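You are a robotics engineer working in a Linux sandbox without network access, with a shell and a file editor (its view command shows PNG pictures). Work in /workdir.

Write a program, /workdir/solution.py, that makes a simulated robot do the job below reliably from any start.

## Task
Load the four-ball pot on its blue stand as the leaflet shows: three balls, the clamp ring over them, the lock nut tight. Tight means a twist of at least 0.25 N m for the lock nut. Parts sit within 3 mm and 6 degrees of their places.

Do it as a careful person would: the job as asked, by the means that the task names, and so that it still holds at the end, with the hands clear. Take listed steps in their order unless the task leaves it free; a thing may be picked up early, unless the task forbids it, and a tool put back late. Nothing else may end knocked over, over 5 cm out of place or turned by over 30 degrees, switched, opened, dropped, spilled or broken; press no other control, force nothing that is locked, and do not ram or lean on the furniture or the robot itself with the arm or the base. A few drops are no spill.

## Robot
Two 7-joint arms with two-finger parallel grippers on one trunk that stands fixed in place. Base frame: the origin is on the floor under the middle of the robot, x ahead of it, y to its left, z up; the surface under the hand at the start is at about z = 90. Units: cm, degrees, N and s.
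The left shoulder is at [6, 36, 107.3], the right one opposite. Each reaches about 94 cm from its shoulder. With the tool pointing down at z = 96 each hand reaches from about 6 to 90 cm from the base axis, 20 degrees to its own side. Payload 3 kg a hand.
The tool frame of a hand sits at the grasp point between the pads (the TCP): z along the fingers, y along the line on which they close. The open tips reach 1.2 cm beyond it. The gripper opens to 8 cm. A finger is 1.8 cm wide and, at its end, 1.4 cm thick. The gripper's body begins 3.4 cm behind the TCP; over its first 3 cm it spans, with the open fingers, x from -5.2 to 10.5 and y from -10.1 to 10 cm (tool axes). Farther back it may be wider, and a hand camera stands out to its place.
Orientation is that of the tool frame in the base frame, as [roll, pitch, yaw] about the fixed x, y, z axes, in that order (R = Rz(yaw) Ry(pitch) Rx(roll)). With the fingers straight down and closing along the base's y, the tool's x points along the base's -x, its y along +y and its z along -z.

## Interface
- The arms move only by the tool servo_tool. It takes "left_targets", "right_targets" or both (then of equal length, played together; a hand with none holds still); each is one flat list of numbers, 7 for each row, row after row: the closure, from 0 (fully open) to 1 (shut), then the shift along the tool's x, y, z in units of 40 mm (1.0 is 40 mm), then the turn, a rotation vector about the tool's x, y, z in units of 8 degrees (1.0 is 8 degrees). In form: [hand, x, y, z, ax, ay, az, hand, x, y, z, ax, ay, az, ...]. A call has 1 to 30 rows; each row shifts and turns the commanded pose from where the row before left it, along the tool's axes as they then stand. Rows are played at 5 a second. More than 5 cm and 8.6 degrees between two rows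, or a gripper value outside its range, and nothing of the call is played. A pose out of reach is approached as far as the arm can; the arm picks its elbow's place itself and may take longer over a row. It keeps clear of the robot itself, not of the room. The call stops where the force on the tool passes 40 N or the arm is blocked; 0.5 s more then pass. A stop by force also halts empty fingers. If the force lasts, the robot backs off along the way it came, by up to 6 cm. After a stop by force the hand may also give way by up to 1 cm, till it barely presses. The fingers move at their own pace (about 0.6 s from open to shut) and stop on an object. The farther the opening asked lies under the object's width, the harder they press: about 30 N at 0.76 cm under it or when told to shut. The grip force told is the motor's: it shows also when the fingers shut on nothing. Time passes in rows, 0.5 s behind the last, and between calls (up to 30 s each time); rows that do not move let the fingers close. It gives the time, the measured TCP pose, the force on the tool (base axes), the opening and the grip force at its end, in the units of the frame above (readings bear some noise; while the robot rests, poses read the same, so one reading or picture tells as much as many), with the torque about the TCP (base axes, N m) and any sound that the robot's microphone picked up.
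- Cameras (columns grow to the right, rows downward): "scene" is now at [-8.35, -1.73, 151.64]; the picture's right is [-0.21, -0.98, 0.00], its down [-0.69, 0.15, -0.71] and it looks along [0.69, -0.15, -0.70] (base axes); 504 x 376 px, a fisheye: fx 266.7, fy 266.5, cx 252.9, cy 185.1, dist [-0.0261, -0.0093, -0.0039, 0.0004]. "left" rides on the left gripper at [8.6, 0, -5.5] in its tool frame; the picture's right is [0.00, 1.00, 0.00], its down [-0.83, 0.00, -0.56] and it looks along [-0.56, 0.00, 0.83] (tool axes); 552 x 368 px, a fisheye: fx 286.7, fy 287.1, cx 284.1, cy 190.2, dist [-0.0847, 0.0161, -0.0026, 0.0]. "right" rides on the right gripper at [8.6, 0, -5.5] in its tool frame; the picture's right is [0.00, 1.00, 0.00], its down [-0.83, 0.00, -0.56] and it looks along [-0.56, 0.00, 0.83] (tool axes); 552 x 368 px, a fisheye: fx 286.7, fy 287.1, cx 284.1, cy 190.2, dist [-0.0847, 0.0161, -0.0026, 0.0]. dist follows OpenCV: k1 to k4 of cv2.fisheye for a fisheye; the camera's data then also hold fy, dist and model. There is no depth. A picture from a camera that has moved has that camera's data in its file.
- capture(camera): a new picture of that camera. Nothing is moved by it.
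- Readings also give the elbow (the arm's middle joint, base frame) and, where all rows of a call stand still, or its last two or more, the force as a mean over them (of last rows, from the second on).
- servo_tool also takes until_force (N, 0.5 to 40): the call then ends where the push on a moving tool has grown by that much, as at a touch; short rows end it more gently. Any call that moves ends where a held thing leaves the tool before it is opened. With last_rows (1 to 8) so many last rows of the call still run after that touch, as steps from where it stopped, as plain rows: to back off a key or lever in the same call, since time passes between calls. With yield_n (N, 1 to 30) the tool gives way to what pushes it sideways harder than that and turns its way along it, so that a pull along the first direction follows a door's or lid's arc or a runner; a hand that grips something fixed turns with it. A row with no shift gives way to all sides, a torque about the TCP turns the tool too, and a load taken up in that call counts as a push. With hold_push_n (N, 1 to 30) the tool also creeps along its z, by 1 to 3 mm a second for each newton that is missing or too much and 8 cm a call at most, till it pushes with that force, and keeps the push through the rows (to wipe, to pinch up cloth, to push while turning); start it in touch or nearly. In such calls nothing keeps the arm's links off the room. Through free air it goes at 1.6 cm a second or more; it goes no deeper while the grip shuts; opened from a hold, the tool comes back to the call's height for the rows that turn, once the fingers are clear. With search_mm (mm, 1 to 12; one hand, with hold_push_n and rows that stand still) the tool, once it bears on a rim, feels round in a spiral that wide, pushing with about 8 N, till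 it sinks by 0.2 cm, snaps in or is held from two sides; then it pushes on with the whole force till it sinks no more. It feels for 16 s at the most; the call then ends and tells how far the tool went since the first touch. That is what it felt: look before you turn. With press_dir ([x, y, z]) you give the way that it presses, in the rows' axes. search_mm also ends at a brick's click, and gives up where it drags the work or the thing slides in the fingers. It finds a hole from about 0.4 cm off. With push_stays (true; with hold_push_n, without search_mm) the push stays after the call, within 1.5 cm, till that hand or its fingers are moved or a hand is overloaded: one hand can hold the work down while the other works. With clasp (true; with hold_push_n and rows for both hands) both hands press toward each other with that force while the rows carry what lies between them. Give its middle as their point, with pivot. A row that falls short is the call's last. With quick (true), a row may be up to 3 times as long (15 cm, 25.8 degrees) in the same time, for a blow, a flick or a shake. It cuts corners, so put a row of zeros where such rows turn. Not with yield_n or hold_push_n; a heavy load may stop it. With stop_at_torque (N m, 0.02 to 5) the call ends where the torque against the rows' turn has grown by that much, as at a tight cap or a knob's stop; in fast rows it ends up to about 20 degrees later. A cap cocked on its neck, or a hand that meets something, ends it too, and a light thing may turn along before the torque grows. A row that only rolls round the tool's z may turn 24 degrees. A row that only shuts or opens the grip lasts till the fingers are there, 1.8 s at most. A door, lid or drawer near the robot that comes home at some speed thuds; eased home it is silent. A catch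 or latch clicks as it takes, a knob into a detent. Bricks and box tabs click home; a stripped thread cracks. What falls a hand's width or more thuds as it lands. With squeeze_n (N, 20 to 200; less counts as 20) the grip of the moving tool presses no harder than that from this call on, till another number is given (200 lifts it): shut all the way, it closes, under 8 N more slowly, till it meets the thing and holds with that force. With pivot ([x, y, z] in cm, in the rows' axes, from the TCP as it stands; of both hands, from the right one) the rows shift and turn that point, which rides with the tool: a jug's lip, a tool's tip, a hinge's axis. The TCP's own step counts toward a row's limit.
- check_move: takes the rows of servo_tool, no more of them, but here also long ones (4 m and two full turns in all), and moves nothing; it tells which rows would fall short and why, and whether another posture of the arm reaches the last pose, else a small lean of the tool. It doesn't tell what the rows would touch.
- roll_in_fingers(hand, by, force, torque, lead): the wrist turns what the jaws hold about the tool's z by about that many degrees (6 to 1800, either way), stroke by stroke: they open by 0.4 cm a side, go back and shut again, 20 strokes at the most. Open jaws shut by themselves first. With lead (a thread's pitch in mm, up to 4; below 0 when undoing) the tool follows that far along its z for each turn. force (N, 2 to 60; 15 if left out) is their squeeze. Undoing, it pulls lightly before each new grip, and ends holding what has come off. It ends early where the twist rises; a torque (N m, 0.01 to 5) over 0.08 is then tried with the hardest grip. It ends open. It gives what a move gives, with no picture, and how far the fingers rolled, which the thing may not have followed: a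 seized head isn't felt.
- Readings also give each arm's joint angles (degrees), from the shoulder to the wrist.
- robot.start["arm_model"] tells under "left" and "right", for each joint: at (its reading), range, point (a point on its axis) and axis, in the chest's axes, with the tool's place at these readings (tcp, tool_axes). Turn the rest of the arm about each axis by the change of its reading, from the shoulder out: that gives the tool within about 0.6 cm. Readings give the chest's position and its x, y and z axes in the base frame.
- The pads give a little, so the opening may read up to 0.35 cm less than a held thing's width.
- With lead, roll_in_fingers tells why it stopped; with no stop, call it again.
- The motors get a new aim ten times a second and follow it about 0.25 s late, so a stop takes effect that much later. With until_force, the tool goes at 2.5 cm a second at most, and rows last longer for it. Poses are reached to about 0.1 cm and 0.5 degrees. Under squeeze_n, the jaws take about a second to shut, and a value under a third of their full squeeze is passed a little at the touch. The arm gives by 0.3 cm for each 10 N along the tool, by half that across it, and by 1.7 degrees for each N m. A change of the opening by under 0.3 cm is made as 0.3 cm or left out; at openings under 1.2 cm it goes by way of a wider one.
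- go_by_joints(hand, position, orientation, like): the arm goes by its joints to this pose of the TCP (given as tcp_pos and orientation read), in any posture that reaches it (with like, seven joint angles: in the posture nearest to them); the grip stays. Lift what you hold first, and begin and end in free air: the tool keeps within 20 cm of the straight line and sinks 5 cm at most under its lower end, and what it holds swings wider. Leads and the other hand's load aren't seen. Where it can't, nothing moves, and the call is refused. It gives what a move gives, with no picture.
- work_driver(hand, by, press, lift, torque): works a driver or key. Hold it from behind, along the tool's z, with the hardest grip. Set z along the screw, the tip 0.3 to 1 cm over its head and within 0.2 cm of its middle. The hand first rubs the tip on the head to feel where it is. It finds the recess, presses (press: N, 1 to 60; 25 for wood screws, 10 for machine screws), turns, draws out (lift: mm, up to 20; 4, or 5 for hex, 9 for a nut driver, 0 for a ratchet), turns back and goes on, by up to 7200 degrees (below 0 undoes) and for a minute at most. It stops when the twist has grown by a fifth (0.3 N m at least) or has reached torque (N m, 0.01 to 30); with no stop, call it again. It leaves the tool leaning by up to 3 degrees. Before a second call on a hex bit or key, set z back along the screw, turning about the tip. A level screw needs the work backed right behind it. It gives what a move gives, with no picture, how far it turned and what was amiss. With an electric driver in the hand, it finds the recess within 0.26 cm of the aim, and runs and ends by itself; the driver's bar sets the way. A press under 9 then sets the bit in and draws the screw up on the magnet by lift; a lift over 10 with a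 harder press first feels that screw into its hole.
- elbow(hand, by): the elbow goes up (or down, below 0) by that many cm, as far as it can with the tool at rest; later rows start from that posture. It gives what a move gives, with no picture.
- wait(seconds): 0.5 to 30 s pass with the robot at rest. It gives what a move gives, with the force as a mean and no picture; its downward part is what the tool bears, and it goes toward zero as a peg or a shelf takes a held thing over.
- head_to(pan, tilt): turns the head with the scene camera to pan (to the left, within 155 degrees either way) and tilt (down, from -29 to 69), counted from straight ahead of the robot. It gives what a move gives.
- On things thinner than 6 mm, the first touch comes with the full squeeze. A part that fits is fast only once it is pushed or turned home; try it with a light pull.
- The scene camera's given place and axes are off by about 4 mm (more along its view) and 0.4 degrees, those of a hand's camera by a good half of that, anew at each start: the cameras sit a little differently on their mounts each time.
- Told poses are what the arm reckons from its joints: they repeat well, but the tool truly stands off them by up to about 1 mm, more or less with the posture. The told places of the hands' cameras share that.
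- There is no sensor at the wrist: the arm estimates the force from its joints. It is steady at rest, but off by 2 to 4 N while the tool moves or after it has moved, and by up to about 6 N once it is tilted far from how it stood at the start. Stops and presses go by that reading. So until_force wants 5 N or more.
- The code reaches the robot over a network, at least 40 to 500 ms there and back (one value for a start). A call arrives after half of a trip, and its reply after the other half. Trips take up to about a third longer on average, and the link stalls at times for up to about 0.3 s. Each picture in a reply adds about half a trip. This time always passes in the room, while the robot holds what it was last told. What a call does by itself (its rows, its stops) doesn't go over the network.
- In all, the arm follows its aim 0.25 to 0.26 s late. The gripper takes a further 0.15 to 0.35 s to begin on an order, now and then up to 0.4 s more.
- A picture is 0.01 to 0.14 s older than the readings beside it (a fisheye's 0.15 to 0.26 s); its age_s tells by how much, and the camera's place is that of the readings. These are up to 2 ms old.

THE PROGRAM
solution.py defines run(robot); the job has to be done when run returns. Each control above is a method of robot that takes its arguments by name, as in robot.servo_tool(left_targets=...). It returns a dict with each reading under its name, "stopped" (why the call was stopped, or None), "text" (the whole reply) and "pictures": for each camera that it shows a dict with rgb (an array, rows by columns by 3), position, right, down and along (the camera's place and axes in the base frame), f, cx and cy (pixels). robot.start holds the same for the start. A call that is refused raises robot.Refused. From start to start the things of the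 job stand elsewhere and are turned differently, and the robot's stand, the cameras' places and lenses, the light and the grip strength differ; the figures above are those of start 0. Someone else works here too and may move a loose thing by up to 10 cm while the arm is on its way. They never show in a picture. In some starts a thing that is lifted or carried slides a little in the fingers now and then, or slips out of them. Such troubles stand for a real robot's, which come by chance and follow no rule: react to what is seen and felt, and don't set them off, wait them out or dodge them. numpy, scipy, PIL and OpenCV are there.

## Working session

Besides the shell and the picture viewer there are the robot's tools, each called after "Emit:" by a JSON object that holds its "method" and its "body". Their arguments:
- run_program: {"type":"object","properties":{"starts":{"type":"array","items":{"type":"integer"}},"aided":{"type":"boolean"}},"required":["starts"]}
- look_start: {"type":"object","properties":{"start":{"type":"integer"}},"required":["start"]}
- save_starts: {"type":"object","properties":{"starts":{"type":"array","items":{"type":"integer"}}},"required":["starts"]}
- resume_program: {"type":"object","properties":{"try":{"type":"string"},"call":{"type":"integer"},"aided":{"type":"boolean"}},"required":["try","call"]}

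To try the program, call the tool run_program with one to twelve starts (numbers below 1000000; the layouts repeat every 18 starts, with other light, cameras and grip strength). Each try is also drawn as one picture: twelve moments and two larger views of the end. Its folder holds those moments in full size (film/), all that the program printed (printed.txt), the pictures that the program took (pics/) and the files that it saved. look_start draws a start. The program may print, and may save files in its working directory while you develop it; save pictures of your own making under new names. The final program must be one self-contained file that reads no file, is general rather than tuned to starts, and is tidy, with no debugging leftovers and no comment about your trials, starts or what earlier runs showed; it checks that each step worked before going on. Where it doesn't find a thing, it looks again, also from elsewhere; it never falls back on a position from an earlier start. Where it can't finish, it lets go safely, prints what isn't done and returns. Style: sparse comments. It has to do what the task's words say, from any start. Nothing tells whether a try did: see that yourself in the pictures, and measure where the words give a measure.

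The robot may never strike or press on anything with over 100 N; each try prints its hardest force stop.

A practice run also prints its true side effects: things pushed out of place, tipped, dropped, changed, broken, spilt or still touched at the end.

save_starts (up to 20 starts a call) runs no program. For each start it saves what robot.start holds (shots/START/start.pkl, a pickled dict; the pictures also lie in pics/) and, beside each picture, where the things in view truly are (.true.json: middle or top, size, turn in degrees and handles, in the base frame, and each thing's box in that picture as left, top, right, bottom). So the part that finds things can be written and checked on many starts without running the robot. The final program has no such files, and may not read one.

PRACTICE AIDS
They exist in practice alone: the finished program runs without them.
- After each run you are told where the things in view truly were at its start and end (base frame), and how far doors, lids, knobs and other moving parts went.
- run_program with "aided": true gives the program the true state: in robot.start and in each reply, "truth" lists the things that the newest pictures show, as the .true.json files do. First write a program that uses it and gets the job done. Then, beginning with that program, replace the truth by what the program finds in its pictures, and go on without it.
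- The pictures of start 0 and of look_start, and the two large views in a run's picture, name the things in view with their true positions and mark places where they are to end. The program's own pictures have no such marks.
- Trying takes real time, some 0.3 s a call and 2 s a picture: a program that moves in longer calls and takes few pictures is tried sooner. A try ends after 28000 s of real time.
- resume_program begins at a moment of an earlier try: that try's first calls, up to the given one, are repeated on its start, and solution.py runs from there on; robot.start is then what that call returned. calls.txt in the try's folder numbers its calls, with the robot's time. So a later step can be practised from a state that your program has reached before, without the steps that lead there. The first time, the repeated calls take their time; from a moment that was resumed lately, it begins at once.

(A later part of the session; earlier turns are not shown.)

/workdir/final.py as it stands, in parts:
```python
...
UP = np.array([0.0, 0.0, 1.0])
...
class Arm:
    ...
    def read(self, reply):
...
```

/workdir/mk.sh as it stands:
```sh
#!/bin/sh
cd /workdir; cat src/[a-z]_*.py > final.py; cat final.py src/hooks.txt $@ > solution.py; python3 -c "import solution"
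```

Emit:
{"method": "run_program", "body": {"starts": [200,211,117,122,110,103,204,205,206,208,209,107], "aided": true}}

```text
start 200: the program crashed; ended at 67 s after 49 calls; force stops 0; side effects: none; picture: runs/044_start200/film.png
truly, at the start (base frame, cm): ball pot middle [56.6, -15.8, 91.8], turned -64.0 degrees; test ball middle [49.6, 34.5, 90.6], turned -43.0 degrees; clamp ring middle [53.3, 7.7, 91.0], turned -133.0 degrees; lock nut middle [67.1, 21.6, 91.0], turned -161.0 degrees; ball rest middle [59.0, 28.0, 91.0], turned -90.0 degrees; filter funnel middle [66.8, -34.5, 93.7], turned -90.0 degrees; yellow membrane cassette middle [57.6, -36.5, 90.5], turned -90.0 degrees; filter funnel middle [66.4, -42.0, 93.7], turned -90.0 degrees; blue membrane cassette middle [57.0, -43.0, 90.5], turned -90.0 degrees; filter funnel middle [66.0, -49.5, 93.7], turned -90.0 degrees; red membrane cassette middle [58.2, -49.5, 90.5], turned -90.0 degrees
truly, at the end (base frame, cm): ball pot middle [56.6, -15.8, 91.8], turned -64.0 degrees; test ball middle [71.9, 1.6, 90.6], turned -86.0 degrees; test ball middle [80.0, 7.3, 90.6], turned -90.0 degrees; test ball middle [49.6, 34.5, 90.6], turned -43.0 degrees; clamp ring middle [53.3, 7.7, 91.0], turned -133.0 degrees; lock nut middle [67.1, 21.6, 91.0], turned -161.0 degrees; ball rest middle [59.0, 28.0, 91.0], turned -90.0 degrees; four-ball pot leaflet middle [94.8, 16.9, 103.3], turned -92.0 degrees; blue membrane cassette middle [57.0, -43.0, 90.5], turned -90.0 degrees; red membrane cassette middle [58.2, -49.5, 90.5], turned -90.0 degrees; yellow membrane cassette middle [57.6, -36.5, 90.5], turned -90.0 degrees; filter funnel middle [66.4, -42.0, 93.7], turned -90.0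 degrees; filter funnel middle [66.0, -49.5, 93.7], turned -90.0 degrees; filter funnel middle [66.8, -34.5, 93.7], turned -90.0 degrees
Traceback (most recent call last):
  File "solution.py", line 1567, in run
    j=Job(_R(robot)); j.survey(False); st=j.things[Stand]
                      ~~~~~~~~^^^^^^^
  File "solution.py", line 1524, in g
    if after: after(s,o,*a,**k)
              ~~~~~^^^^^^^^^^^^
TypeError: <lambda>() takes 2 positional arguments but 3 were given

start 211: the program crashed; ended at 71 s after 49 calls; force stops 0; side effects: none; picture: runs/044_start211/film.png
truly, at the start (base frame, cm): ball pot middle [70.7, -27.2, 91.8], turned 3.0 degrees; test ball middle [54.4, 17.6, 90.6], turned -49.0 degrees; test ball middle [69.0, -4.4, 91.8], turned 171.0 degrees; test ball middle [68.8, -7.9, 91.8], turned 63.0 degrees; clamp ring middle [74.9, 26.3, 91.0], turned 8.0 degrees; lock nut middle [55.8, -9.8, 91.0], turned 119.0 degrees; filter funnel middle [71.8, -49.5, 93.7], turned -90.0 degrees; yellow membrane cassette middle [62.6, -51.5, 90.5], turned -90.0 degrees; ball rest middle [64.0, 13.0, 91.0], turned -90.0 degrees; filter funnel middle [71.4, -57.0, 93.7], turned -90.0 degrees; blue membrane cassette middle [62.0, -58.0, 90.5], turned -90.0 degrees; filter funnel middle [71.0, -64.5, 93.7], turned -90.0 degrees; red membrane cassette middle [63.2, -64.5, 90.5], turned -90.0 degrees
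truly, at the end (base frame, cm): ball pot middle [70.7, -27.2, 91.8], turned 3.0 degrees; test ball middle [54.4, 17.6, 90.6], turned -49.0 degrees; test ball middle [69.0, -4.4, 91.8], turned 171.0 degrees; test ball middle [68.8, -7.9, 91.8], turned 63.0 degrees; clamp ring middle [74.9, 26.3, 91.0], turned 8.0 degrees; lock nut middle [55.8, -9.8, 91.0], turned 119.0 degrees; ball rest middle [64.0, 13.0, 91.0], turned -90.0 degrees; four-ball pot leaflet middle [97.0, -2.1, 103.3], turned -96.0 degrees; yellow membrane cassette middle [62.6, -51.5, 90.5], turned -90.0 degrees; blue membrane cassette middle [62.0, -58.0, 90.5], turned -90.0 degrees; filter funnel middle [71.8, -49.5, 93.7], turned -90.0 degrees; red membrane cassette middle [63.2, -64.5, 90.5], turned -90.0 degrees; filter funnel middle [71.4, -57.0, 93.7], turned -90.0 degrees
Traceback (most recent call last):
  File "solution.py", line 1567, in run
    j=Job(_R(robot)); j.survey(False); st=j.things[Stand]
                      ~~~~~~~~^^^^^^^
  File "solution.py", line 1524, in g
    if after: after(s,o,*a,**k)
              ~~~~~^^^^^^^^^^^^
TypeError: <lambda>() takes 2 positional arguments but 3 were given

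start 117: the program crashed; ended at 64 s after 49 calls; force stops 0; side effects: none; picture: runs/044_start117/film.png
truly, at the start (base frame, cm): ball pot middle [52.6, -26.5, 91.8], turned 82.0 degrees; test ball middle [69.1, -4.7, 91.8], turned 52.0 degrees; test ball middle [65.9, -14.8, 91.8], turned 170.0 degrees; test ball middle [77.2, -18.4, 90.6], turned -88.0 degrees; clamp ring middle [66.6, 22.1, 91.0], turned 172.0 degrees; lock nut middle [82.0, -37.6, 91.0], turned -3.0 degrees; ball rest middle [59.0, 13.0, 91.0], turned -90.0 degrees; filter funnel middle [66.8, -49.5, 93.7], turned -90.0 degrees; yellow membrane cassette middle [57.6, -51.5, 90.5], turned -90.0 degrees; filter funnel middle [66.4, -57.0, 93.7], turned -90.0 degrees; blue membrane cassette middle [57.0, -58.0, 90.5], turned -90.0 degrees; filter funnel middle [66.0, -64.5, 93.7], turned -90.0 degrees; red membrane cassette middle [58.2, -64.5, 90.5], turned -90.0 degrees; four-ball pot leaflet middle [90.7, -6.9, 103.3], turned -94.0 degrees
truly, at the end (base frame, cm): ball pot middle [44.7, -27.7, 91.8], turned 87.0 degrees; test ball middle [69.1, -4.7, 91.8], turned 52.0 degrees; test ball middle [65.9, -14.8, 91.8], turned 170.0 degrees; test ball middle [77.2, -18.4, 90.6], turned -88.0 degrees; clamp ring middle [66.6, 22.1, 91.0], turned 172.0 degrees; lock nut middle [82.0, -37.6, 91.0], turned -3.0 degrees; ball rest middle [59.0, 13.0, 91.0], turned -90.0 degrees; four-ball pot leaflet middle [90.7, -6.9, 103.3], turned -94.0 degrees; yellow membrane cassette middle [57.6, -51.5, 90.5], turned -90.0 degrees; blue membrane cassette middle [57.0, -58.0, 90.5], turned -90.0 degrees; filter funnel middle [66.8, -49.5, 93.7], turned -90.0 degrees; red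 membrane cassette middle [58.2, -64.5, 90.5], turned -90.0 degrees; filter funnel middle [66.4, -57.0, 93.7], turned -90.0 degrees; filter funnel middle [66.0, -64.5, 93.7], turned -90.0 degrees
Traceback (most recent call last):
  File "solution.py", line 1567, in run
    j=Job(_R(robot)); j.survey(False); st=j.things[Stand]
                      ~~~~~~~~^^^^^^^
  File "solution.py", line 1524, in g
    if after: after(s,o,*a,**k)
              ~~~~~^^^^^^^^^^^^
TypeError: <lambda>() takes 2 positional arguments but 3 were given

start 122: the program crashed; ended at 70 s after 49 calls; force stops 0; side effects: none; picture: runs/044_start122/film.png
truly, at the start (base frame, cm): ball pot middle [52.2, -35.2, 91.8], turned -95.0 degrees; test ball middle [49.3, -0.4, 90.6], turned -80.0 degrees; test ball middle [60.3, 28.6, 90.6], turned -179.0 degrees; test ball middle [46.6, -11.8, 90.6], turned -50.0 degrees; clamp ring middle [51.2, 1.5, 91.0], turned -94.0 degrees; lock nut middle [67.1, -18.3, 91.0], turned 14.0 degrees; ball rest middle [54.0, 18.0, 91.0], turned -90.0 degrees; filter funnel middle [61.8, -44.5, 93.7], turned -90.0 degrees; yellow membrane cassette middle [52.6, -46.5, 90.5], turned -90.0 degrees; filter funnel middle [61.4, -52.0, 93.7], turned -90.0 degrees
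truly, at the end (base frame, cm): ball pot middle [52.2, -35.2, 91.8], turned -95.0 degrees; test ball middle [49.3, -0.4, 90.6], turned -80.0 degrees; test ball middle [60.3, 28.6, 90.6], turned -179.0 degrees; test ball middle [46.6, -11.8, 90.6], turned -50.0 degrees; clamp ring middle [51.2, 1.5, 91.0], turned -94.0 degrees; lock nut middle [67.1, -18.3, 91.0], turned 14.0 degrees; ball rest middle [54.0, 18.0, 91.0], turned -90.0 degrees; four-ball pot leaflet middle [90.9, -8.0, 103.3], turned -76.0 degrees; yellow membrane cassette middle [52.6, -46.5, 90.5], turned -90.0 degrees; blue membrane cassette middle [52.0, -53.0, 90.5], turned -90.0 degrees; filter funnel middle [61.8, -44.5, 93.7], turned -90.0 degrees; filter funnel middle [61.4, -52.0, 93.7], turned -90.0 degrees; red membrane cassette middle [53.2, -59.5, 90.5], turned -90.0 degrees; filter funnel middle [61.0, -59.5, 93.7], turned -90.0 degrees
Traceback (most recent call last):
  File "solution.py", line 1567, in run
    j=Job(_R(robot)); j.survey(False); st=j.things[Stand]
                      ~~~~~~~~^^^^^^^
  File "solution.py", line 1524, in g
    if after: after(s,o,*a,**k)
              ~~~~~^^^^^^^^^^^^
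TypeError: <lambda>() takes 2 positional arguments but 3 were given

start 110: the program crashed; ended at 76 s after 49 calls; force stops 0; side effects: none; picture: runs/044_start110/film.png
truly, at the start (base frame, cm): ball pot middle [56.6, -15.8, 91.8], turned -64.0 degrees; test ball middle [71.9, 1.6, 90.6], turned -86.0 degrees; test ball middle [80.0, 7.3, 90.6], turned -90.0 degrees; test ball middle [49.6, 34.5, 90.6], turned -43.0 degrees; clamp ring middle [53.3, 7.7, 91.0], turned -133.0 degrees; lock nut middle [67.1, 21.6, 91.0], turned -161.0 degrees; ball rest middle [59.0, 28.0, 91.0], turned -90.0 degrees; filter funnel middle [66.8, -34.5, 93.7], turned -90.0 degrees; yellow membrane cassette middle [57.6, -36.5, 90.5], turned -90.0 degrees; filter funnel middle [66.4, -42.0, 93.7], turned -90.0 degrees; blue membrane cassette middle [57.0, -43.0, 90.5], turned -90.0 degrees; four-ball pot leaflet middle [94.8, 16.9, 103.3], turned -92.0 degrees; filter funnel middle [66.0, -49.5, 93.7], turned -90.0 degrees; red membrane cassette middle [58.2, -49.5, 90.5], turned -90.0 degrees
truly, at the end (base frame, cm): ball pot middle [56.6, -15.8, 91.8], turned -64.0 degrees; test ball middle [71.9, 1.6, 90.6], turned -86.0 degrees; test ball middle [80.0, 7.3, 90.6], turned -90.0 degrees; test ball middle [49.6, 34.5, 90.6], turned -43.0 degrees; clamp ring middle [53.3, 7.7, 91.0], turned -133.0 degrees; lock nut middle [67.1, 21.6, 91.0], turned -161.0 degrees; ball rest middle [59.0, 28.0, 91.0], turned -90.0 degrees; four-ball pot leaflet middle [94.8, 16.9, 103.3], turned -92.0 degrees; blue membrane cassette middle [57.0, -43.0, 90.5], turned -90.0 degrees; red membrane cassette middle [58.2, -49.5, 90.5], turned -90.0 degrees; yellow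 membrane cassette middle [57.6, -36.5, 90.5], turned -90.0 degrees; filter funnel middle [66.4, -42.0, 93.7], turned -90.0 degrees; filter funnel middle [66.0, -49.5, 93.7], turned -90.0 degrees; filter funnel middle [66.8, -34.5, 93.7], turned -90.0 degrees
Traceback (most recent call last):
  File "solution.py", line 1567, in run
    j=Job(_R(robot)); j.survey(False); st=j.things[Stand]
                      ~~~~~~~~^^^^^^^
  File "solution.py", line 1524, in g
    if after: after(s,o,*a,**k)
              ~~~~~^^^^^^^^^^^^
TypeError: <lambda>() takes 2 positional arguments but 3 were given

start 103: the program crashed; ended at 90 s after 49 calls; force stops 0; side effects: none; picture: runs/044_start103/film.png
truly, at the start (base frame, cm): ball pot middle [70.7, -27.2, 91.8], turned 3.0 degrees; test ball middle [54.4, 17.6, 90.6], turned -49.0 degrees; test ball middle [69.0, -4.4, 91.8], turned 171.0 degrees; test ball middle [68.8, -7.9, 91.8], turned 63.0 degrees; clamp ring middle [74.9, 26.3, 91.0], turned 8.0 degrees; lock nut middle [55.8, -9.8, 91.0], turned 119.0 degrees; ball rest middle [64.0, 13.0, 91.0], turned -90.0 degrees
truly, at the end (base frame, cm): ball pot middle [70.7, -27.2, 91.8], turned 3.0 degrees; test ball middle [54.4, 17.6, 90.6], turned -49.0 degrees; test ball middle [69.0, -4.4, 91.8], turned 171.0 degrees; test ball middle [68.8, -7.9, 91.8], turned 63.0 degrees; clamp ring middle [74.9, 26.3, 91.0], turned 8.0 degrees; lock nut middle [55.8, -9.8, 91.0], turned 119.0 degrees; ball rest middle [64.0, 13.0, 91.0], turned -90.0 degrees; four-ball pot leaflet middle [97.0, -2.1, 103.3], turned -96.0 degrees; yellow membrane cassette middle [62.6, -51.5, 90.5], turned -90.0 degrees; blue membrane cassette middle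 [62.0, -58.0, 90.5], turned -90.0 degrees; filter funnel middle [71.8, -49.5, 93.7], turned -90.0 degrees; red membrane cassette middle [63.2, -64.5, 90.5], turned -90.0 degrees; filter funnel middle [71.4, -57.0, 93.7], turned -90.0 degrees
Traceback (most recent call last):
  File "solution.py", line 1567, in run
    j=Job(_R(robot)); j.survey(False); st=j.things[Stand]
                      ~~~~~~~~^^^^^^^
  File "solution.py", line 1524, in g
    if after: after(s,o,*a,**k)
              ~~~~~^^^^^^^^^^^^
TypeError: <lambda>() takes 2 positional arguments but 3 were given

start 204: the program crashed; ended at 69 s after 49 calls; force stops 0; side effects: none; picture: runs/044_start204/film.png
truly, at the start (base frame, cm): ball pot middle [58.4, -26.8, 91.8], turned -159.0 degrees; test ball middle [68.9, -21.7, 90.6], turned 11.0 degrees; test ball middle [69.3, -4.7, 90.6], turned -54.0 degrees; clamp ring middle [66.7, 21.9, 91.0], turned 78.0 degrees; lock nut middle [72.4, -37.8, 91.0], turned -152.0 degrees; ball rest middle [69.0, 8.0, 91.0], turned -90.0 degrees; filter funnel middle [76.8, -54.5, 93.7], turned -90.0 degrees; yellow membrane cassette middle [67.6, -56.5, 90.5], turned -90.0 degrees
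truly, at the end (base frame, cm): ball pot middle [58.4, -26.8, 91.8], turned -159.0 degrees; test ball middle [68.9, -21.7, 90.6], turned 11.0 degrees; test ball middle [69.3, -4.7, 90.6], turned -54.0 degrees; clamp ring middle [66.7, 21.9, 91.0], turned 78.0 degrees; lock nut middle [72.4, -37.8, 91.0], turned -152.0 degrees; ball rest middle [69.0, 8.0, 91.0], turned -90.0 degrees; four-ball pot leaflet middle [102.0, -2.5, 103.3], turned -93.0 degrees; yellow membrane cassette middle [67.6, -56.5, 90.5], turned -90.0 degrees; blue membrane cassette middle [67.0, -63.0, 90.5], turned -90.0 degrees
Traceback (most recent call last):
  File "solution.py", line 1567, in run
    j=Job(_R(robot)); j.survey(False); st=j.things[Stand]
                      ~~~~~~~~^^^^^^^
  File "solution.py", line 1524, in g
    if after: after(s,o,*a,**k)
              ~~~~~^^^^^^^^^^^^
TypeError: <lambda>() takes 2 positional arguments but 3 were given

start 205: the program crashed; ended at 67 s after 49 calls; force stops 0; side effects: none; picture: runs/044_start205/film.png
truly, at the start (base frame, cm): ball pot middle [42.9, 2.7, 91.8], turned -101.0 degrees; test ball middle [66.8, 22.1, 90.6], turned -129.0 degrees; test ball middle [67.5, 35.1, 90.6], turned -39.0 degrees; clamp ring middle [73.4, 30.6, 91.0], turned -55.0 degrees; lock nut middle [75.0, 11.2, 91.0], turned -174.0 degrees; ball rest middle [59.0, 33.0, 91.0], turned -90.0 degrees; filter funnel middle [66.8, -29.5, 93.7], turned -90.0 degrees; yellow membrane cassette middle [57.6, -31.5, 90.5], turned -90.0 degrees
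truly, at the end (base frame, cm): ball pot middle [42.9, 2.7, 91.8], turned -101.0 degrees; test ball middle [76.3, 18.8, 90.6], turned -103.0 degrees; test ball middle [66.8, 22.1, 90.6], turned -129.0 degrees; test ball middle [67.5, 35.1, 90.6], turned -39.0 degrees; clamp ring middle [73.4, 30.6, 91.0], turned -55.0 degrees; lock nut middle [75.0, 11.2, 91.0], turned -174.0 degrees; ball rest middle [59.0, 33.0, 91.0], turned -90.0 degrees; four-ball pot leaflet middle [92.5, 23.9, 103.3], turned -95.0 degrees; blue membrane cassette middle [57.0, -38.0, 90.5], turned -90.0 degrees; red membrane cassette middle [58.2, -44.5, 90.5], turned -90.0 degrees; yellow membrane cassette middle [57.6, -31.5, 90.5], turned -90.0 degrees; filter funnel middle [66.0, -44.5, 93.7], turned -90.0 degrees; filter funnel middle [66.4, -37.0, 93.7], turned -90.0 degrees; filter funnel middle [66.8, -29.5, 93.7], turned -90.0 degrees; filter manifold middle [66.0, -67.0, 93.7], turned -90.0 degrees
Traceback (most recent call last):
  File "solution.py", line 1567, in run
    j=Job(_R(robot)); j.survey(False); st=j.things[Stand]
                      ~~~~~~~~^^^^^^^
  File "solution.py", line 1524, in g
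    if after: after(s,o,*a,**k)
              ~~~~~^^^^^^^^^^^^
TypeError: <lambda>() takes 2 positional arguments but 3 were given

start 206: the program crashed; ended at 78 s after 49 calls; force stops 0; side effects: none; picture: runs/044_start206/film.png
truly, at the start (base frame, cm): ball pot middle [50.8, -19.3, 91.8], turned -176.0 degrees; test ball middle [58.2, 22.4, 90.6], turned 28.0 degrees; test ball middle [61.3, 29.0, 90.6], turned 40.0 degrees; test ball middle [67.2, -1.4, 90.6], turned 163.0 degrees; clamp ring middle [67.1, 13.8, 91.0], turned -65.0 degrees; lock nut middle [62.9, -28.1, 91.0], turned 7.0 degrees; ball rest middle [54.0, 18.0, 91.0], turned -90.0 degrees; filter funnel middle [61.8, -44.5, 93.7], turned -90.0 degrees; yellow membrane cassette middle [52.6, -46.5, 90.5], turned -90.0 degrees; filter funnel middle [61.4, -52.0, 93.7], turned -90.0 degrees; blue membrane cassette middle [52.0, -53.0, 90.5], turned -90.0 degrees
truly, at the end (base frame, cm): ball pot middle [50.8, -19.3, 91.8], turned -176.0 degrees; test ball middle [58.2, 22.4, 90.6], turned 28.0 degrees; test ball middle [61.3, 29.0, 90.6], turned 40.0 degrees; test ball middle [67.2, -1.4, 90.6], turned 163.0 degrees; clamp ring middle [67.1, 13.8, 91.0], turned -65.0 degrees; lock nut middle [62.9, -28.1, 91.0], turned 7.0 degrees; ball rest middle [54.0, 18.0, 91.0], turned -90.0 degrees; four-ball pot leaflet middle [86.3, 6.1, 103.3], turned -91.0 degrees; yellow membrane cassette middle [52.6, -46.5, 90.5], turned -90.0 degrees; blue membrane cassette middle [52.0, -53.0, 90.5], turned -90.0 degrees; filter funnel middle [61.8, -44.5, 93.7], turned -90.0 degrees; filter funnel middle [61.4, -52.0, 93.7], turned -90.0 degrees; red membrane cassette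 middle [53.2, -59.5, 90.5], turned -90.0 degrees; filter funnel middle [61.0, -59.5, 93.7], turned -90.0 degrees
Traceback (most recent call last):
  File "solution.py", line 1567, in run
    j=Job(_R(robot)); j.survey(False); st=j.things[Stand]
                      ~~~~~~~~^^^^^^^
  File "solution.py", line 1524, in g
    if after: after(s,o,*a,**k)
              ~~~~~^^^^^^^^^^^^
TypeError: <lambda>() takes 2 positional arguments but 3 were given

start 208: the program crashed; ended at 78 s after 49 calls; force stops 0; side effects: none; picture: runs/044_start208/film.png
truly, at the start (base frame, cm): ball pot middle [45.1, -10.9, 91.8], turned -156.0 degrees; test ball middle [67.5, 13.5, 90.6], turned -58.0 degrees; test ball middle [47.0, 12.4, 90.6], turned -145.0 degrees; clamp ring middle [42.1, 3.2, 91.0], turned 93.0 degrees; lock nut middle [70.2, 7.4, 91.0], turned -75.0 degrees; ball rest middle [54.0, 23.0, 91.0], turned -90.0 degrees; filter funnel middle [61.8, -39.5, 93.7], turned -90.0 degrees; yellow membrane cassette middle [52.6, -41.5, 90.5], turned -90.0 degrees; filter funnel middle [61.4, -47.0, 93.7], turned -90.0 degrees; four-ball pot leaflet middle [87.5, 9.8, 103.3], turned -94.0 degrees; blue membrane cassette middle [52.0, -48.0, 90.5], turned -90.0 degrees
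truly, at the end (base frame, cm): ball pot middle [45.1, -10.9, 91.8], turned -156.0 degrees; test ball middle [67.5, 13.5, 90.6], turned -58.0 degrees; test ball middle [47.0, 12.4, 90.6], turned -145.0 degrees; test ball middle [71.4, -2.0, 90.6], turned 36.0 degrees; clamp ring middle [42.1, 3.2, 91.0], turned 93.0 degrees; lock nut middle [70.2, 7.4, 91.0], turned -75.0 degrees; ball rest middle [54.0, 23.0, 91.0], turned -90.0 degrees; four-ball pot leaflet middle [87.5, 9.8, 103.3], turned -94.0 degrees; blue membrane cassette middle [52.0, -48.0, 90.5], turned -90.0 degrees; yellow membrane cassette middle [52.6, -41.5, 90.5], turned -90.0 degrees; red membrane cassette middle [53.2, -54.5, 90.5], turned -90.0 degrees; filter funnel middle [61.4, -47.0, 93.7], turned -90.0 degrees; filter funnel middle [61.8, -39.5, 93.7], turned -90.0 degrees; filter funnel middle [61.0, -54.5, 93.7], turned -90.0 degrees
Traceback (most recent call last):
  File "solution.py", line 1567, in run
    j=Job(_R(robot)); j.survey(False); st=j.things[Stand]
                      ~~~~~~~~^^^^^^^
  File "solution.py", line 1524, in g
    if after: after(s,o,*a,**k)
              ~~~~~^^^^^^^^^^^^
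TypeError: <lambda>() takes 2 positional arguments but 3 were given

start 209: the program crashed; ended at 83 s after 49 calls; force stops 0; side effects: none; picture: runs/044_start209/film.png
truly, at the start (base frame, cm): ball pot middle [53.7, -19.2, 91.8], turned -62.0 degrees; test ball middle [67.0, 26.5, 90.6], turned -55.0 degrees; test ball middle [73.1, 3.8, 90.6], turned 97.0 degrees; test ball middle [55.8, 15.4, 90.6], turned -46.0 degrees; clamp ring middle [71.0, 13.0, 91.0], turned 111.0 degrees; lock nut middle [44.9, 0.5, 91.0], turned -41.0 degrees; ball rest middle [54.0, 23.0, 91.0], turned -90.0 degrees; filter funnel middle [61.8, -39.5, 93.7], turned -90.0 degrees; yellow membrane cassette middle [52.6, -41.5, 90.5], turned -90.0 degrees; filter funnel middle [61.4, -47.0, 93.7], turned -90.0 degrees; blue membrane cassette middle [52.0, -48.0, 90.5], turned -90.0 degrees; filter funnel middle [61.0, -54.5, 93.7], turned -90.0 degrees; red membrane cassette middle [53.2, -54.5, 90.5], turned -90.0 degrees
truly, at the end (base frame, cm): ball pot middle [53.7, -19.2, 91.8], turned -62.0 degrees; test ball middle [73.1, 3.8, 90.6], turned 97.0 degrees; test ball middle [55.8, 15.4, 90.6], turned -46.0 degrees; clamp ring middle [71.0, 13.0, 91.0], turned 111.0 degrees; lock nut middle [44.9, 0.5, 91.0], turned -41.0 degrees; ball rest middle [54.0, 23.0, 91.0], turned -90.0 degrees; four-ball pot leaflet middle [90.9, 0.3, 103.3], turned -100.0 degrees; blue membrane cassette middle [52.0, -48.0, 90.5], turned -90.0 degrees; yellow membrane cassette middle [52.6, -41.5, 90.5], turned -90.0 degrees; red membrane cassette middle [53.2, -54.5, 90.5], turned -90.0 degrees; filter funnel middle [61.4, -47.0, 93.7], turned -90.0 degrees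; filter funnel middle [61.8, -39.5, 93.7], turned -90.0 degrees; filter funnel middle [61.0, -54.5, 93.7], turned -90.0 degrees
Traceback (most recent call last):
  File "solution.py", line 1567, in run
    j=Job(_R(robot)); j.survey(False); st=j.things[Stand]
                      ~~~~~~~~^^^^^^^
  File "solution.py", line 1524, in g
    if after: after(s,o,*a,**k)
              ~~~~~^^^^^^^^^^^^
TypeError: <lambda>() takes 2 positional arguments but 3 were given

start 107: the program crashed; ended at 77 s after 49 calls; force stops 0; side effects: none; picture: runs/044_start107/film.png
truly, at the start (base frame, cm): ball pot middle [46.6, -16.0, 91.8], turned 168.0 degrees; test ball middle [74.0, 22.8, 90.6], turned 131.0 degrees; test ball middle [57.8, -10.0, 90.6], turned -163.0 degrees; test ball middle [68.7, 20.8, 90.6], turned 2.0 degrees; clamp ring middle [76.9, 24.3, 91.0], turned -94.0 degrees; lock nut middle [54.4, 9.8, 91.0], turned -28.0 degrees; ball rest middle [59.0, 23.0, 91.0], turned -90.0 degrees; filter funnel middle [66.8, -39.5, 93.7], turned -90.0 degrees; yellow membrane cassette middle [57.6, -41.5, 90.5], turned -90.0 degrees; filter funnel middle [66.4, -47.0, 93.7], turned -90.0 degrees; blue membrane cassette middle [57.0, -48.0, 90.5], turned -90.0 degrees; filter funnel middle [66.0, -54.5, 93.7], turned -90.0 degrees; red membrane cassette middle [58.2, -54.5, 90.5], turned -90.0 degrees; four-ball pot leaflet middle [89.9, -5.7, 103.3], turned -102.0 degrees
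truly, at the end (base frame, cm): ball pot middle [46.6, -16.0, 91.8], turned 168.0 degrees; test ball middle [74.0, 22.8, 90.6], turned 131.0 degrees; test ball middle [57.8, -10.0, 90.6], turned -163.0 degrees; test ball middle [68.7, 20.8, 90.6], turned 2.0 degrees; clamp ring middle [76.9, 24.3, 91.0], turned -94.0 degrees; lock nut middle [54.4, 9.8, 91.0], turned -28.0 degrees; ball rest middle [59.0, 23.0, 91.0], turned -90.0 degrees; four-ball pot leaflet middle [89.9, -5.7, 103.3], turned -102.0 degrees; blue membrane cassette middle [57.0, -48.0, 90.5], turned -90.0 degrees; yellow membrane cassette middle [57.6, -41.5, 90.5], turned -90.0 degrees; red membrane cassette middle [58.2, -54.5, 90.5], turned -90.0 degrees; filter funnel middle [66.4, -47.0, 93.7], turned -90.0 degrees; filter funnel middle [66.8, -39.5, 93.7], turned -90.0 degrees; filter funnel middle [66.0, -54.5, 93.7], turned -90.0 degrees
Traceback (most recent call last):
  File "solution.py", line 1567, in run
    j=Job(_R(robot)); j.survey(False); st=j.things[Stand]
                      ~~~~~~~~^^^^^^^
  File "solution.py", line 1524, in g
    if after: after(s,o,*a,**k)
              ~~~~~^^^^^^^^^^^^
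TypeError: <lambda>() takes 2 positional arguments but 3 were given
```

```bash
cd /workdir && sed -i 's/j.survey(False)/j.survey(thorough=False)/' src/x_cal.txt && ./mk.sh src/x_cal.txt
```

```text
(no output)
```

Emit:
{"method": "run_program", "body": {"starts": [117], "aided": true}}

```text
start 117: the program ran to its end; ended at 117 s after 83 calls; force stops 0; side effects: none; picture: runs/045_start117/film.png
truly, at the start (base frame, cm): ball pot middle [52.6, -26.5, 91.8], turned 82.0 degrees; test ball middle [69.1, -4.7, 91.8], turned 52.0 degrees; test ball middle [65.9, -14.8, 91.8], turned 170.0 degrees; test ball middle [77.2, -18.4, 90.6], turned -88.0 degrees; clamp ring middle [66.6, 22.1, 91.0], turned 172.0 degrees; lock nut middle [82.0, -37.6, 91.0], turned -3.0 degrees; ball rest middle [59.0, 13.0, 91.0], turned -90.0 degrees; filter funnel middle [66.8, -49.5, 93.7], turned -90.0 degrees; yellow membrane cassette middle [57.6, -51.5, 90.5], turned -90.0 degrees; filter funnel middle [66.4, -57.0, 93.7], turned -90.0 degrees; blue membrane cassette middle [57.0, -58.0, 90.5], turned -90.0 degrees; filter funnel middle [66.0, -64.5, 93.7], turned -90.0 degrees; red membrane cassette middle [58.2, -64.5, 90.5], turned -90.0 degrees; four-ball pot leaflet middle [90.7, -6.9, 103.3], turned -94.0 degrees
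truly, at the end (base frame, cm): ball pot middle [52.6, -26.5, 91.8], turned 82.0 degrees; test ball middle [69.1, -4.7, 91.8], turned 52.0 degrees; test ball middle [65.9, -14.8, 91.8], turned 170.0 degrees; clamp ring middle [66.6, 22.1, 91.0], turned 172.0 degrees; lock nut middle [82.0, -37.6, 91.0], turned -3.0 degrees; ball rest middle [59.0, 13.0, 91.0], turned -90.0 degrees; four-ball pot leaflet middle [90.7, -6.9, 103.3], turned -94.0 degrees; computer mouse middle [43.0, 62.8, 91.9], turned -95.0 degrees; filter funnel middle [66.8, -49.5, 93.7], turned -90.0 degrees
left Ring 0.0
right Nut inf
```

```bash
cd /workdir && python3 - <<'EOF'
s=open('src/x_cal.txt').read()
s=s.replace("for k in (Nut,Ring):","for k in (Nut,Ring,Pot):").replace("t.hold*UP","(t.hold+0.5*(k is Pot))*UP").replace("opts.append((c,","opts.append((c+0.5*(k is Pot),")
open('src/x_cal.txt','w').write(s)
EOF
./mk.sh src/x_cal.txt
```

```text
(no output)
```

Emit:
{"method": "run_program", "body": {"starts": [200,211,117,122,110,103,206,209], "aided": true}}

```text
start 200: the program ran to its end; ended at 137 s after 96 calls; force stops 0; side effects: none; picture: runs/046_start200/film.png
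truly, at the start (base frame, cm): ball pot middle [56.6, -15.8, 91.8], turned -64.0 degrees; test ball middle [49.6, 34.5, 90.6], turned -43.0 degrees; clamp ring middle [53.3, 7.7, 91.0], turned -133.0 degrees; lock nut middle [67.1, 21.6, 91.0], turned -161.0 degrees; ball rest middle [59.0, 28.0, 91.0], turned -90.0 degrees; filter funnel middle [66.8, -34.5, 93.7], turned -90.0 degrees; yellow membrane cassette middle [57.6, -36.5, 90.5], turned -90.0 degrees; filter funnel middle [66.4, -42.0, 93.7], turned -90.0 degrees; blue membrane cassette middle [57.0, -43.0, 90.5], turned -90.0 degrees; filter funnel middle [66.0, -49.5, 93.7], turned -90.0 degrees; red membrane cassette middle [58.2, -49.5, 90.5], turned -90.0 degrees
truly, at the end (base frame, cm): ball pot middle [56.6, -15.8, 91.8], turned -64.0 degrees; test ball middle [71.9, 1.6, 90.6], turned -86.0 degrees; test ball middle [49.6, 34.5, 90.6], turned -43.0 degrees; clamp ring middle [53.3, 7.7, 91.0], turned -133.0 degrees; lock nut middle [67.1, 21.6, 91.0], turned -161.0 degrees; ball rest middle [59.0, 28.0, 91.0], turned -90.0 degrees; four-ball pot leaflet middle [94.8, 16.9, 103.3], turned -92.0 degrees; computer mouse middle [43.0, 77.8, 91.9], turned -95.0 degrees; filter funnel middle [66.8, -34.5, 93.7], turned -90.0 degrees
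left Ring 0.0
right Ring 0.0

start 211: the program ran to its end; ended at 136 s after 86 calls; force stops 0; side effects: none; picture: runs/046_start211/film.png
truly, at the start (base frame, cm): ball pot middle [70.7, -27.2, 91.8], turned 3.0 degrees; test ball middle [54.4, 17.6, 90.6], turned -49.0 degrees; test ball middle [69.0, -4.4, 91.8], turned 171.0 degrees; test ball middle [68.8, -7.9, 91.8], turned 63.0 degrees; clamp ring middle [74.9, 26.3, 91.0], turned 8.0 degrees; lock nut middle [55.8, -9.8, 91.0], turned 119.0 degrees; filter funnel middle [71.8, -49.5, 93.7], turned -90.0 degrees; yellow membrane cassette middle [62.6, -51.5, 90.5], turned -90.0 degrees; ball rest middle [64.0, 13.0, 91.0], turned -90.0 degrees; filter funnel middle [71.4, -57.0, 93.7], turned -90.0 degrees; blue membrane cassette middle [62.0, -58.0, 90.5], turned -90.0 degrees; filter funnel middle [71.0, -64.5, 93.7], turned -90.0 degrees; red membrane cassette middle [63.2, -64.5, 90.5], turned -90.0 degrees
truly, at the end (base frame, cm): ball pot middle [70.7, -27.2, 91.8], turned 3.0 degrees; test ball middle [69.0, -4.4, 91.8], turned 171.0 degrees; test ball middle [68.8, -7.9, 91.8], turned 63.0 degrees; clamp ring middle [74.9, 26.3, 91.0], turned 8.0 degrees; lock nut middle [54.7, -17.2, 91.0], turned 118.0 degrees; ball rest middle [64.0, 13.0, 91.0], turned -90.0 degrees; computer mouse middle [48.0, 62.8, 91.9], turned -95.0 degrees; four-ball pot leaflet middle [97.0, -2.1, 103.3], turned -96.0 degrees; yellow membrane cassette middle [62.6, -51.5, 90.5], turned -90.0 degrees; filter funnel middle [71.8, -49.5, 93.7], turned -90.0 degrees
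left Nut 0.0
right Nut 0.0

start 117: the program ran to its end; ended at 125 s after 86 calls; force stops 0; side effects: none; picture: runs/046_start117/film.png
truly, at the start (base frame, cm): ball pot middle [52.6, -26.5, 91.8], turned 82.0 degrees; test ball middle [69.1, -4.7, 91.8], turned 52.0 degrees; test ball middle [65.9, -14.8, 91.8], turned 170.0 degrees; test ball middle [77.2, -18.4, 90.6], turned -88.0 degrees; clamp ring middle [66.6, 22.1, 91.0], turned 172.0 degrees; lock nut middle [82.0, -37.6, 91.0], turned -3.0 degrees; ball rest middle [59.0, 13.0, 91.0], turned -90.0 degrees; filter funnel middle [66.8, -49.5, 93.7], turned -90.0 degrees; yellow membrane cassette middle [57.6, -51.5, 90.5], turned -90.0 degrees; filter funnel middle [66.4, -57.0, 93.7], turned -90.0 degrees; blue membrane cassette middle [57.0, -58.0, 90.5], turned -90.0 degrees; filter funnel middle [66.0, -64.5, 93.7], turned -90.0 degrees; red membrane cassette middle [58.2, -64.5, 90.5], turned -90.0 degrees; four-ball pot leaflet middle [90.7, -6.9, 103.3], turned -94.0 degrees
truly, at the end (base frame, cm): ball pot middle [52.6, -26.5, 91.8], turned 82.0 degrees; test ball middle [69.1, -4.7, 91.8], turned 52.0 degrees; test ball middle [77.2, -18.4, 90.6], turned -88.0 degrees; clamp ring middle [69.0, 17.4, 91.0], turned 160.0 degrees; lock nut middle [82.0, -37.6, 91.0], turned -3.0 degrees; filter funnel middle [66.8, -49.5, 93.7], turned -90.0 degrees; filter funnel middle [66.4, -57.0, 93.7], turned -90.0 degrees; computer mouse middle [43.0, 62.8, 91.9], turned -95.0 degrees; filter funnel middle [66.0, -64.5, 93.7], turned -90.0 degrees
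left Ring 0.0
right Pot 0.5

start 122: the program ran to its end; ended at 132 s after 83 calls; force stops 0; side effects: none; picture: runs/046_start122/film.png
truly, at the start (base frame, cm): ball pot middle [52.2, -35.2, 91.8], turned -95.0 degrees; test ball middle [49.3, -0.4, 90.6], turned -80.0 degrees; test ball middle [60.3, 28.6, 90.6], turned -179.0 degrees; test ball middle [46.6, -11.8, 90.6], turned -50.0 degrees; clamp ring middle [51.2, 1.5, 91.0], turned -94.0 degrees; lock nut middle [67.1, -18.3, 91.0], turned 14.0 degrees; ball rest middle [54.0, 18.0, 91.0], turned -90.0 degrees; filter funnel middle [61.8, -44.5, 93.7], turned -90.0 degrees; yellow membrane cassette middle [52.6, -46.5, 90.5], turned -90.0 degrees; filter funnel middle [61.4, -52.0, 93.7], turned -90.0 degrees
truly, at the end (base frame, cm): ball pot middle [52.2, -35.2, 91.8], turned -95.0 degrees; test ball middle [49.3, -0.4, 90.6], turned -80.0 degrees; test ball middle [46.6, -11.8, 90.6], turned -50.0 degrees; clamp ring middle [51.2, 1.5, 91.0], turned -94.0 degrees; lock nut middle [67.1, -18.3, 91.0], turned 14.0 degrees; four-ball pot leaflet middle [90.9, -8.0, 103.3], turned -76.0 degrees; filter funnel middle [61.8, -44.5, 93.7], turned -90.0 degrees; filter funnel middle [61.4, -52.0, 93.7], turned -90.0 degrees; computer mouse middle [38.0, 67.8, 91.9], turned -95.0 degrees; ball rest middle [54.0, 18.0, 91.0], turned -90.0 degrees; filter funnel middle [61.0, -59.5, 93.7], turned -90.0 degrees
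left Nut inf
right Nut 0.0

start 110: the program ran to its end; ended at 152 s after 96 calls; force stops 0; side effects: none; picture: runs/046_start110/film.png
truly, at the start (base frame, cm): ball pot middle [56.6, -15.8, 91.8], turned -64.0 degrees; test ball middle [71.9, 1.6, 90.6], turned -86.0 degrees; test ball middle [80.0, 7.3, 90.6], turned -90.0 degrees; test ball middle [49.6, 34.5, 90.6], turned -43.0 degrees; clamp ring middle [53.3, 7.7, 91.0], turned -133.0 degrees; lock nut middle [67.1, 21.6, 91.0], turned -161.0 degrees; ball rest middle [59.0, 28.0, 91.0], turned -90.0 degrees; filter funnel middle [66.8, -34.5, 93.7], turned -90.0 degrees; yellow membrane cassette middle [57.6, -36.5, 90.5], turned -90.0 degrees; filter funnel middle [66.4, -42.0, 93.7], turned -90.0 degrees; blue membrane cassette middle [57.0, -43.0, 90.5], turned -90.0 degrees; four-ball pot leaflet middle [94.8, 16.9, 103.3], turned -92.0 degrees; filter funnel middle [66.0, -49.5, 93.7], turned -90.0 degrees; red membrane cassette middle [58.2, -49.5, 90.5], turned -90.0 degrees
truly, at the end (base frame, cm): ball pot middle [56.6, -15.8, 91.8], turned -64.0 degrees; test ball middle [71.9, 1.6, 90.6], turned -86.0 degrees; test ball middle [49.6, 34.5, 90.6], turned -43.0 degrees; clamp ring middle [53.3, 7.7, 91.0], turned -133.0 degrees; lock nut middle [67.1, 21.6, 91.0], turned -161.0 degrees; ball rest middle [59.0, 28.0, 91.0], turned -90.0 degrees; four-ball pot leaflet middle [94.8, 16.9, 103.3], turned -92.0 degrees; computer mouse middle [43.0, 77.8, 91.9], turned -95.0 degrees; filter funnel middle [66.8, -34.5, 93.7], turned -90.0 degrees; yellow membrane cassette middle [57.6, -36.5, 90.5], turned -90.0 degrees
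left Ring 0.0
right Ring 0.0

start 103: the program ran to its end; ended at 187 s after 96 calls; force stops 0; side effects: none; picture: runs/046_start103/film.png
truly, at the start (base frame, cm): ball pot middle [70.7, -27.2, 91.8], turned 3.0 degrees; test ball middle [54.4, 17.6, 90.6], turned -49.0 degrees; test ball middle [69.0, -4.4, 91.8], turned 171.0 degrees; test ball middle [68.8, -7.9, 91.8], turned 63.0 degrees; clamp ring middle [74.9, 26.3, 91.0], turned 8.0 degrees; lock nut middle [55.8, -9.8, 91.0], turned 119.0 degrees; ball rest middle [64.0, 13.0, 91.0], turned -90.0 degrees
truly, at the end (base frame, cm): ball pot middle [70.7, -27.2, 91.8], turned 3.0 degrees; test ball middle [54.4, 17.6, 90.6], turned -49.0 degrees; test ball middle [69.0, -4.4, 91.8], turned 171.0 degrees; test ball middle [68.8, -7.9, 91.8], turned 63.0 degrees; clamp ring middle [74.9, 26.3, 91.0], turned 8.0 degrees; lock nut middle [55.8, -9.8, 91.0], turned 119.0 degrees; ball rest middle [64.0, 13.0, 91.0], turned -90.0 degrees; computer mouse middle [48.0, 62.8, 91.9], turned -95.0 degrees; four-ball pot leaflet middle [97.0, -2.1, 103.3], turned -96.0 degrees; filter funnel middle [71.8, -49.5, 93.7], turned -90.0 degrees
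left Nut 0.0
right Nut 0.0

start 206: the program ran to its end; ended at 146 s after 86 calls; force stops 0; side effects: none; picture: runs/046_start206/film.png
truly, at the start (base frame, cm): ball pot middle [50.8, -19.3, 91.8], turned -176.0 degrees; test ball middle [58.2, 22.4, 90.6], turned 28.0 degrees; test ball middle [61.3, 29.0, 90.6], turned 40.0 degrees; test ball middle [67.2, -1.4, 90.6], turned 163.0 degrees; clamp ring middle [67.1, 13.8, 91.0], turned -65.0 degrees; lock nut middle [62.9, -28.1, 91.0], turned 7.0 degrees; ball rest middle [54.0, 18.0, 91.0], turned -90.0 degrees; filter funnel middle [61.8, -44.5, 93.7], turned -90.0 degrees; yellow membrane cassette middle [52.6, -46.5, 90.5], turned -90.0 degrees; filter funnel middle [61.4, -52.0, 93.7], turned -90.0 degrees; blue membrane cassette middle [52.0, -53.0, 90.5], turned -90.0 degrees
truly, at the end (base frame, cm): ball pot middle [50.8, -19.3, 91.8], turned -176.0 degrees; test ball middle [58.2, 22.4, 90.6], turned 28.0 degrees; test ball middle [61.3, 29.0, 90.6], turned 40.0 degrees; test ball middle [67.2, -1.4, 90.6], turned 163.0 degrees; clamp ring middle [67.1, 13.8, 91.0], turned -65.0 degrees; lock nut middle [62.2, -21.6, 91.0], turned 10.0 degrees; filter funnel middle [61.8, -44.5, 93.7], turned -90.0 degrees; yellow membrane cassette middle [52.6, -46.5, 90.5], turned -90.0 degrees; filter funnel middle [61.4, -52.0, 93.7], turned -90.0 degrees; blue membrane cassette middle [52.0, -53.0, 90.5], turned -90.0 degrees; filter funnel middle [61.0, -59.5, 93.7], turned -90.0 degrees; red membrane cassette middle [53.2, -59.5, 90.5], turned -90.0 degrees; computer mouse middle [38.0, 67.8, 91.9], turned -95.0 degrees; four-ball pot leaflet middle [86.3, 6.1, 103.3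], turned -91.0 degrees; ball rest middle [54.0, 18.0, 91.0], turned -90.0 degrees
left Ring 0.7
right Nut 0.0

start 209: the program ran to its end; ended at 174 s after 96 calls; force stops 0; side effects: none; picture: runs/046_start209/film.png
truly, at the start (base frame, cm): ball pot middle [53.7, -19.2, 91.8], turned -62.0 degrees; test ball middle [67.0, 26.5, 90.6], turned -55.0 degrees; test ball middle [73.1, 3.8, 90.6], turned 97.0 degrees; test ball middle [55.8, 15.4, 90.6], turned -46.0 degrees; clamp ring middle [71.0, 13.0, 91.0], turned 111.0 degrees; lock nut middle [44.9, 0.5, 91.0], turned -41.0 degrees; ball rest middle [54.0, 23.0, 91.0], turned -90.0 degrees; filter funnel middle [61.8, -39.5, 93.7], turned -90.0 degrees; yellow membrane cassette middle [52.6, -41.5, 90.5], turned -90.0 degrees; filter funnel middle [61.4, -47.0, 93.7], turned -90.0 degrees; blue membrane cassette middle [52.0, -48.0, 90.5], turned -90.0 degrees; filter funnel middle [61.0, -54.5, 93.7], turned -90.0 degrees; red membrane cassette middle [53.2, -54.5, 90.5], turned -90.0 degrees
truly, at the end (base frame, cm): ball pot middle [53.7, -19.2, 91.8], turned -62.0 degrees; test ball middle [67.0, 26.5, 90.6], turned -55.0 degrees; test ball middle [55.8, 15.4, 90.6], turned -46.0 degrees; clamp ring middle [71.0, 13.0, 91.0], turned 111.0 degrees; lock nut middle [44.9, 0.5, 91.0], turned -41.0 degrees; ball rest middle [54.0, 23.0, 91.0], turned -90.0 degrees; computer mouse middle [38.0, 72.8, 91.9], turned -95.0 degrees; yellow membrane cassette middle [52.6, -41.5, 90.5], turned -90.0 degrees; filter funnel middle [61.8, -39.5, 93.7], turned -90.0 degrees
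left Nut 0.0
right Nut 0.0
```

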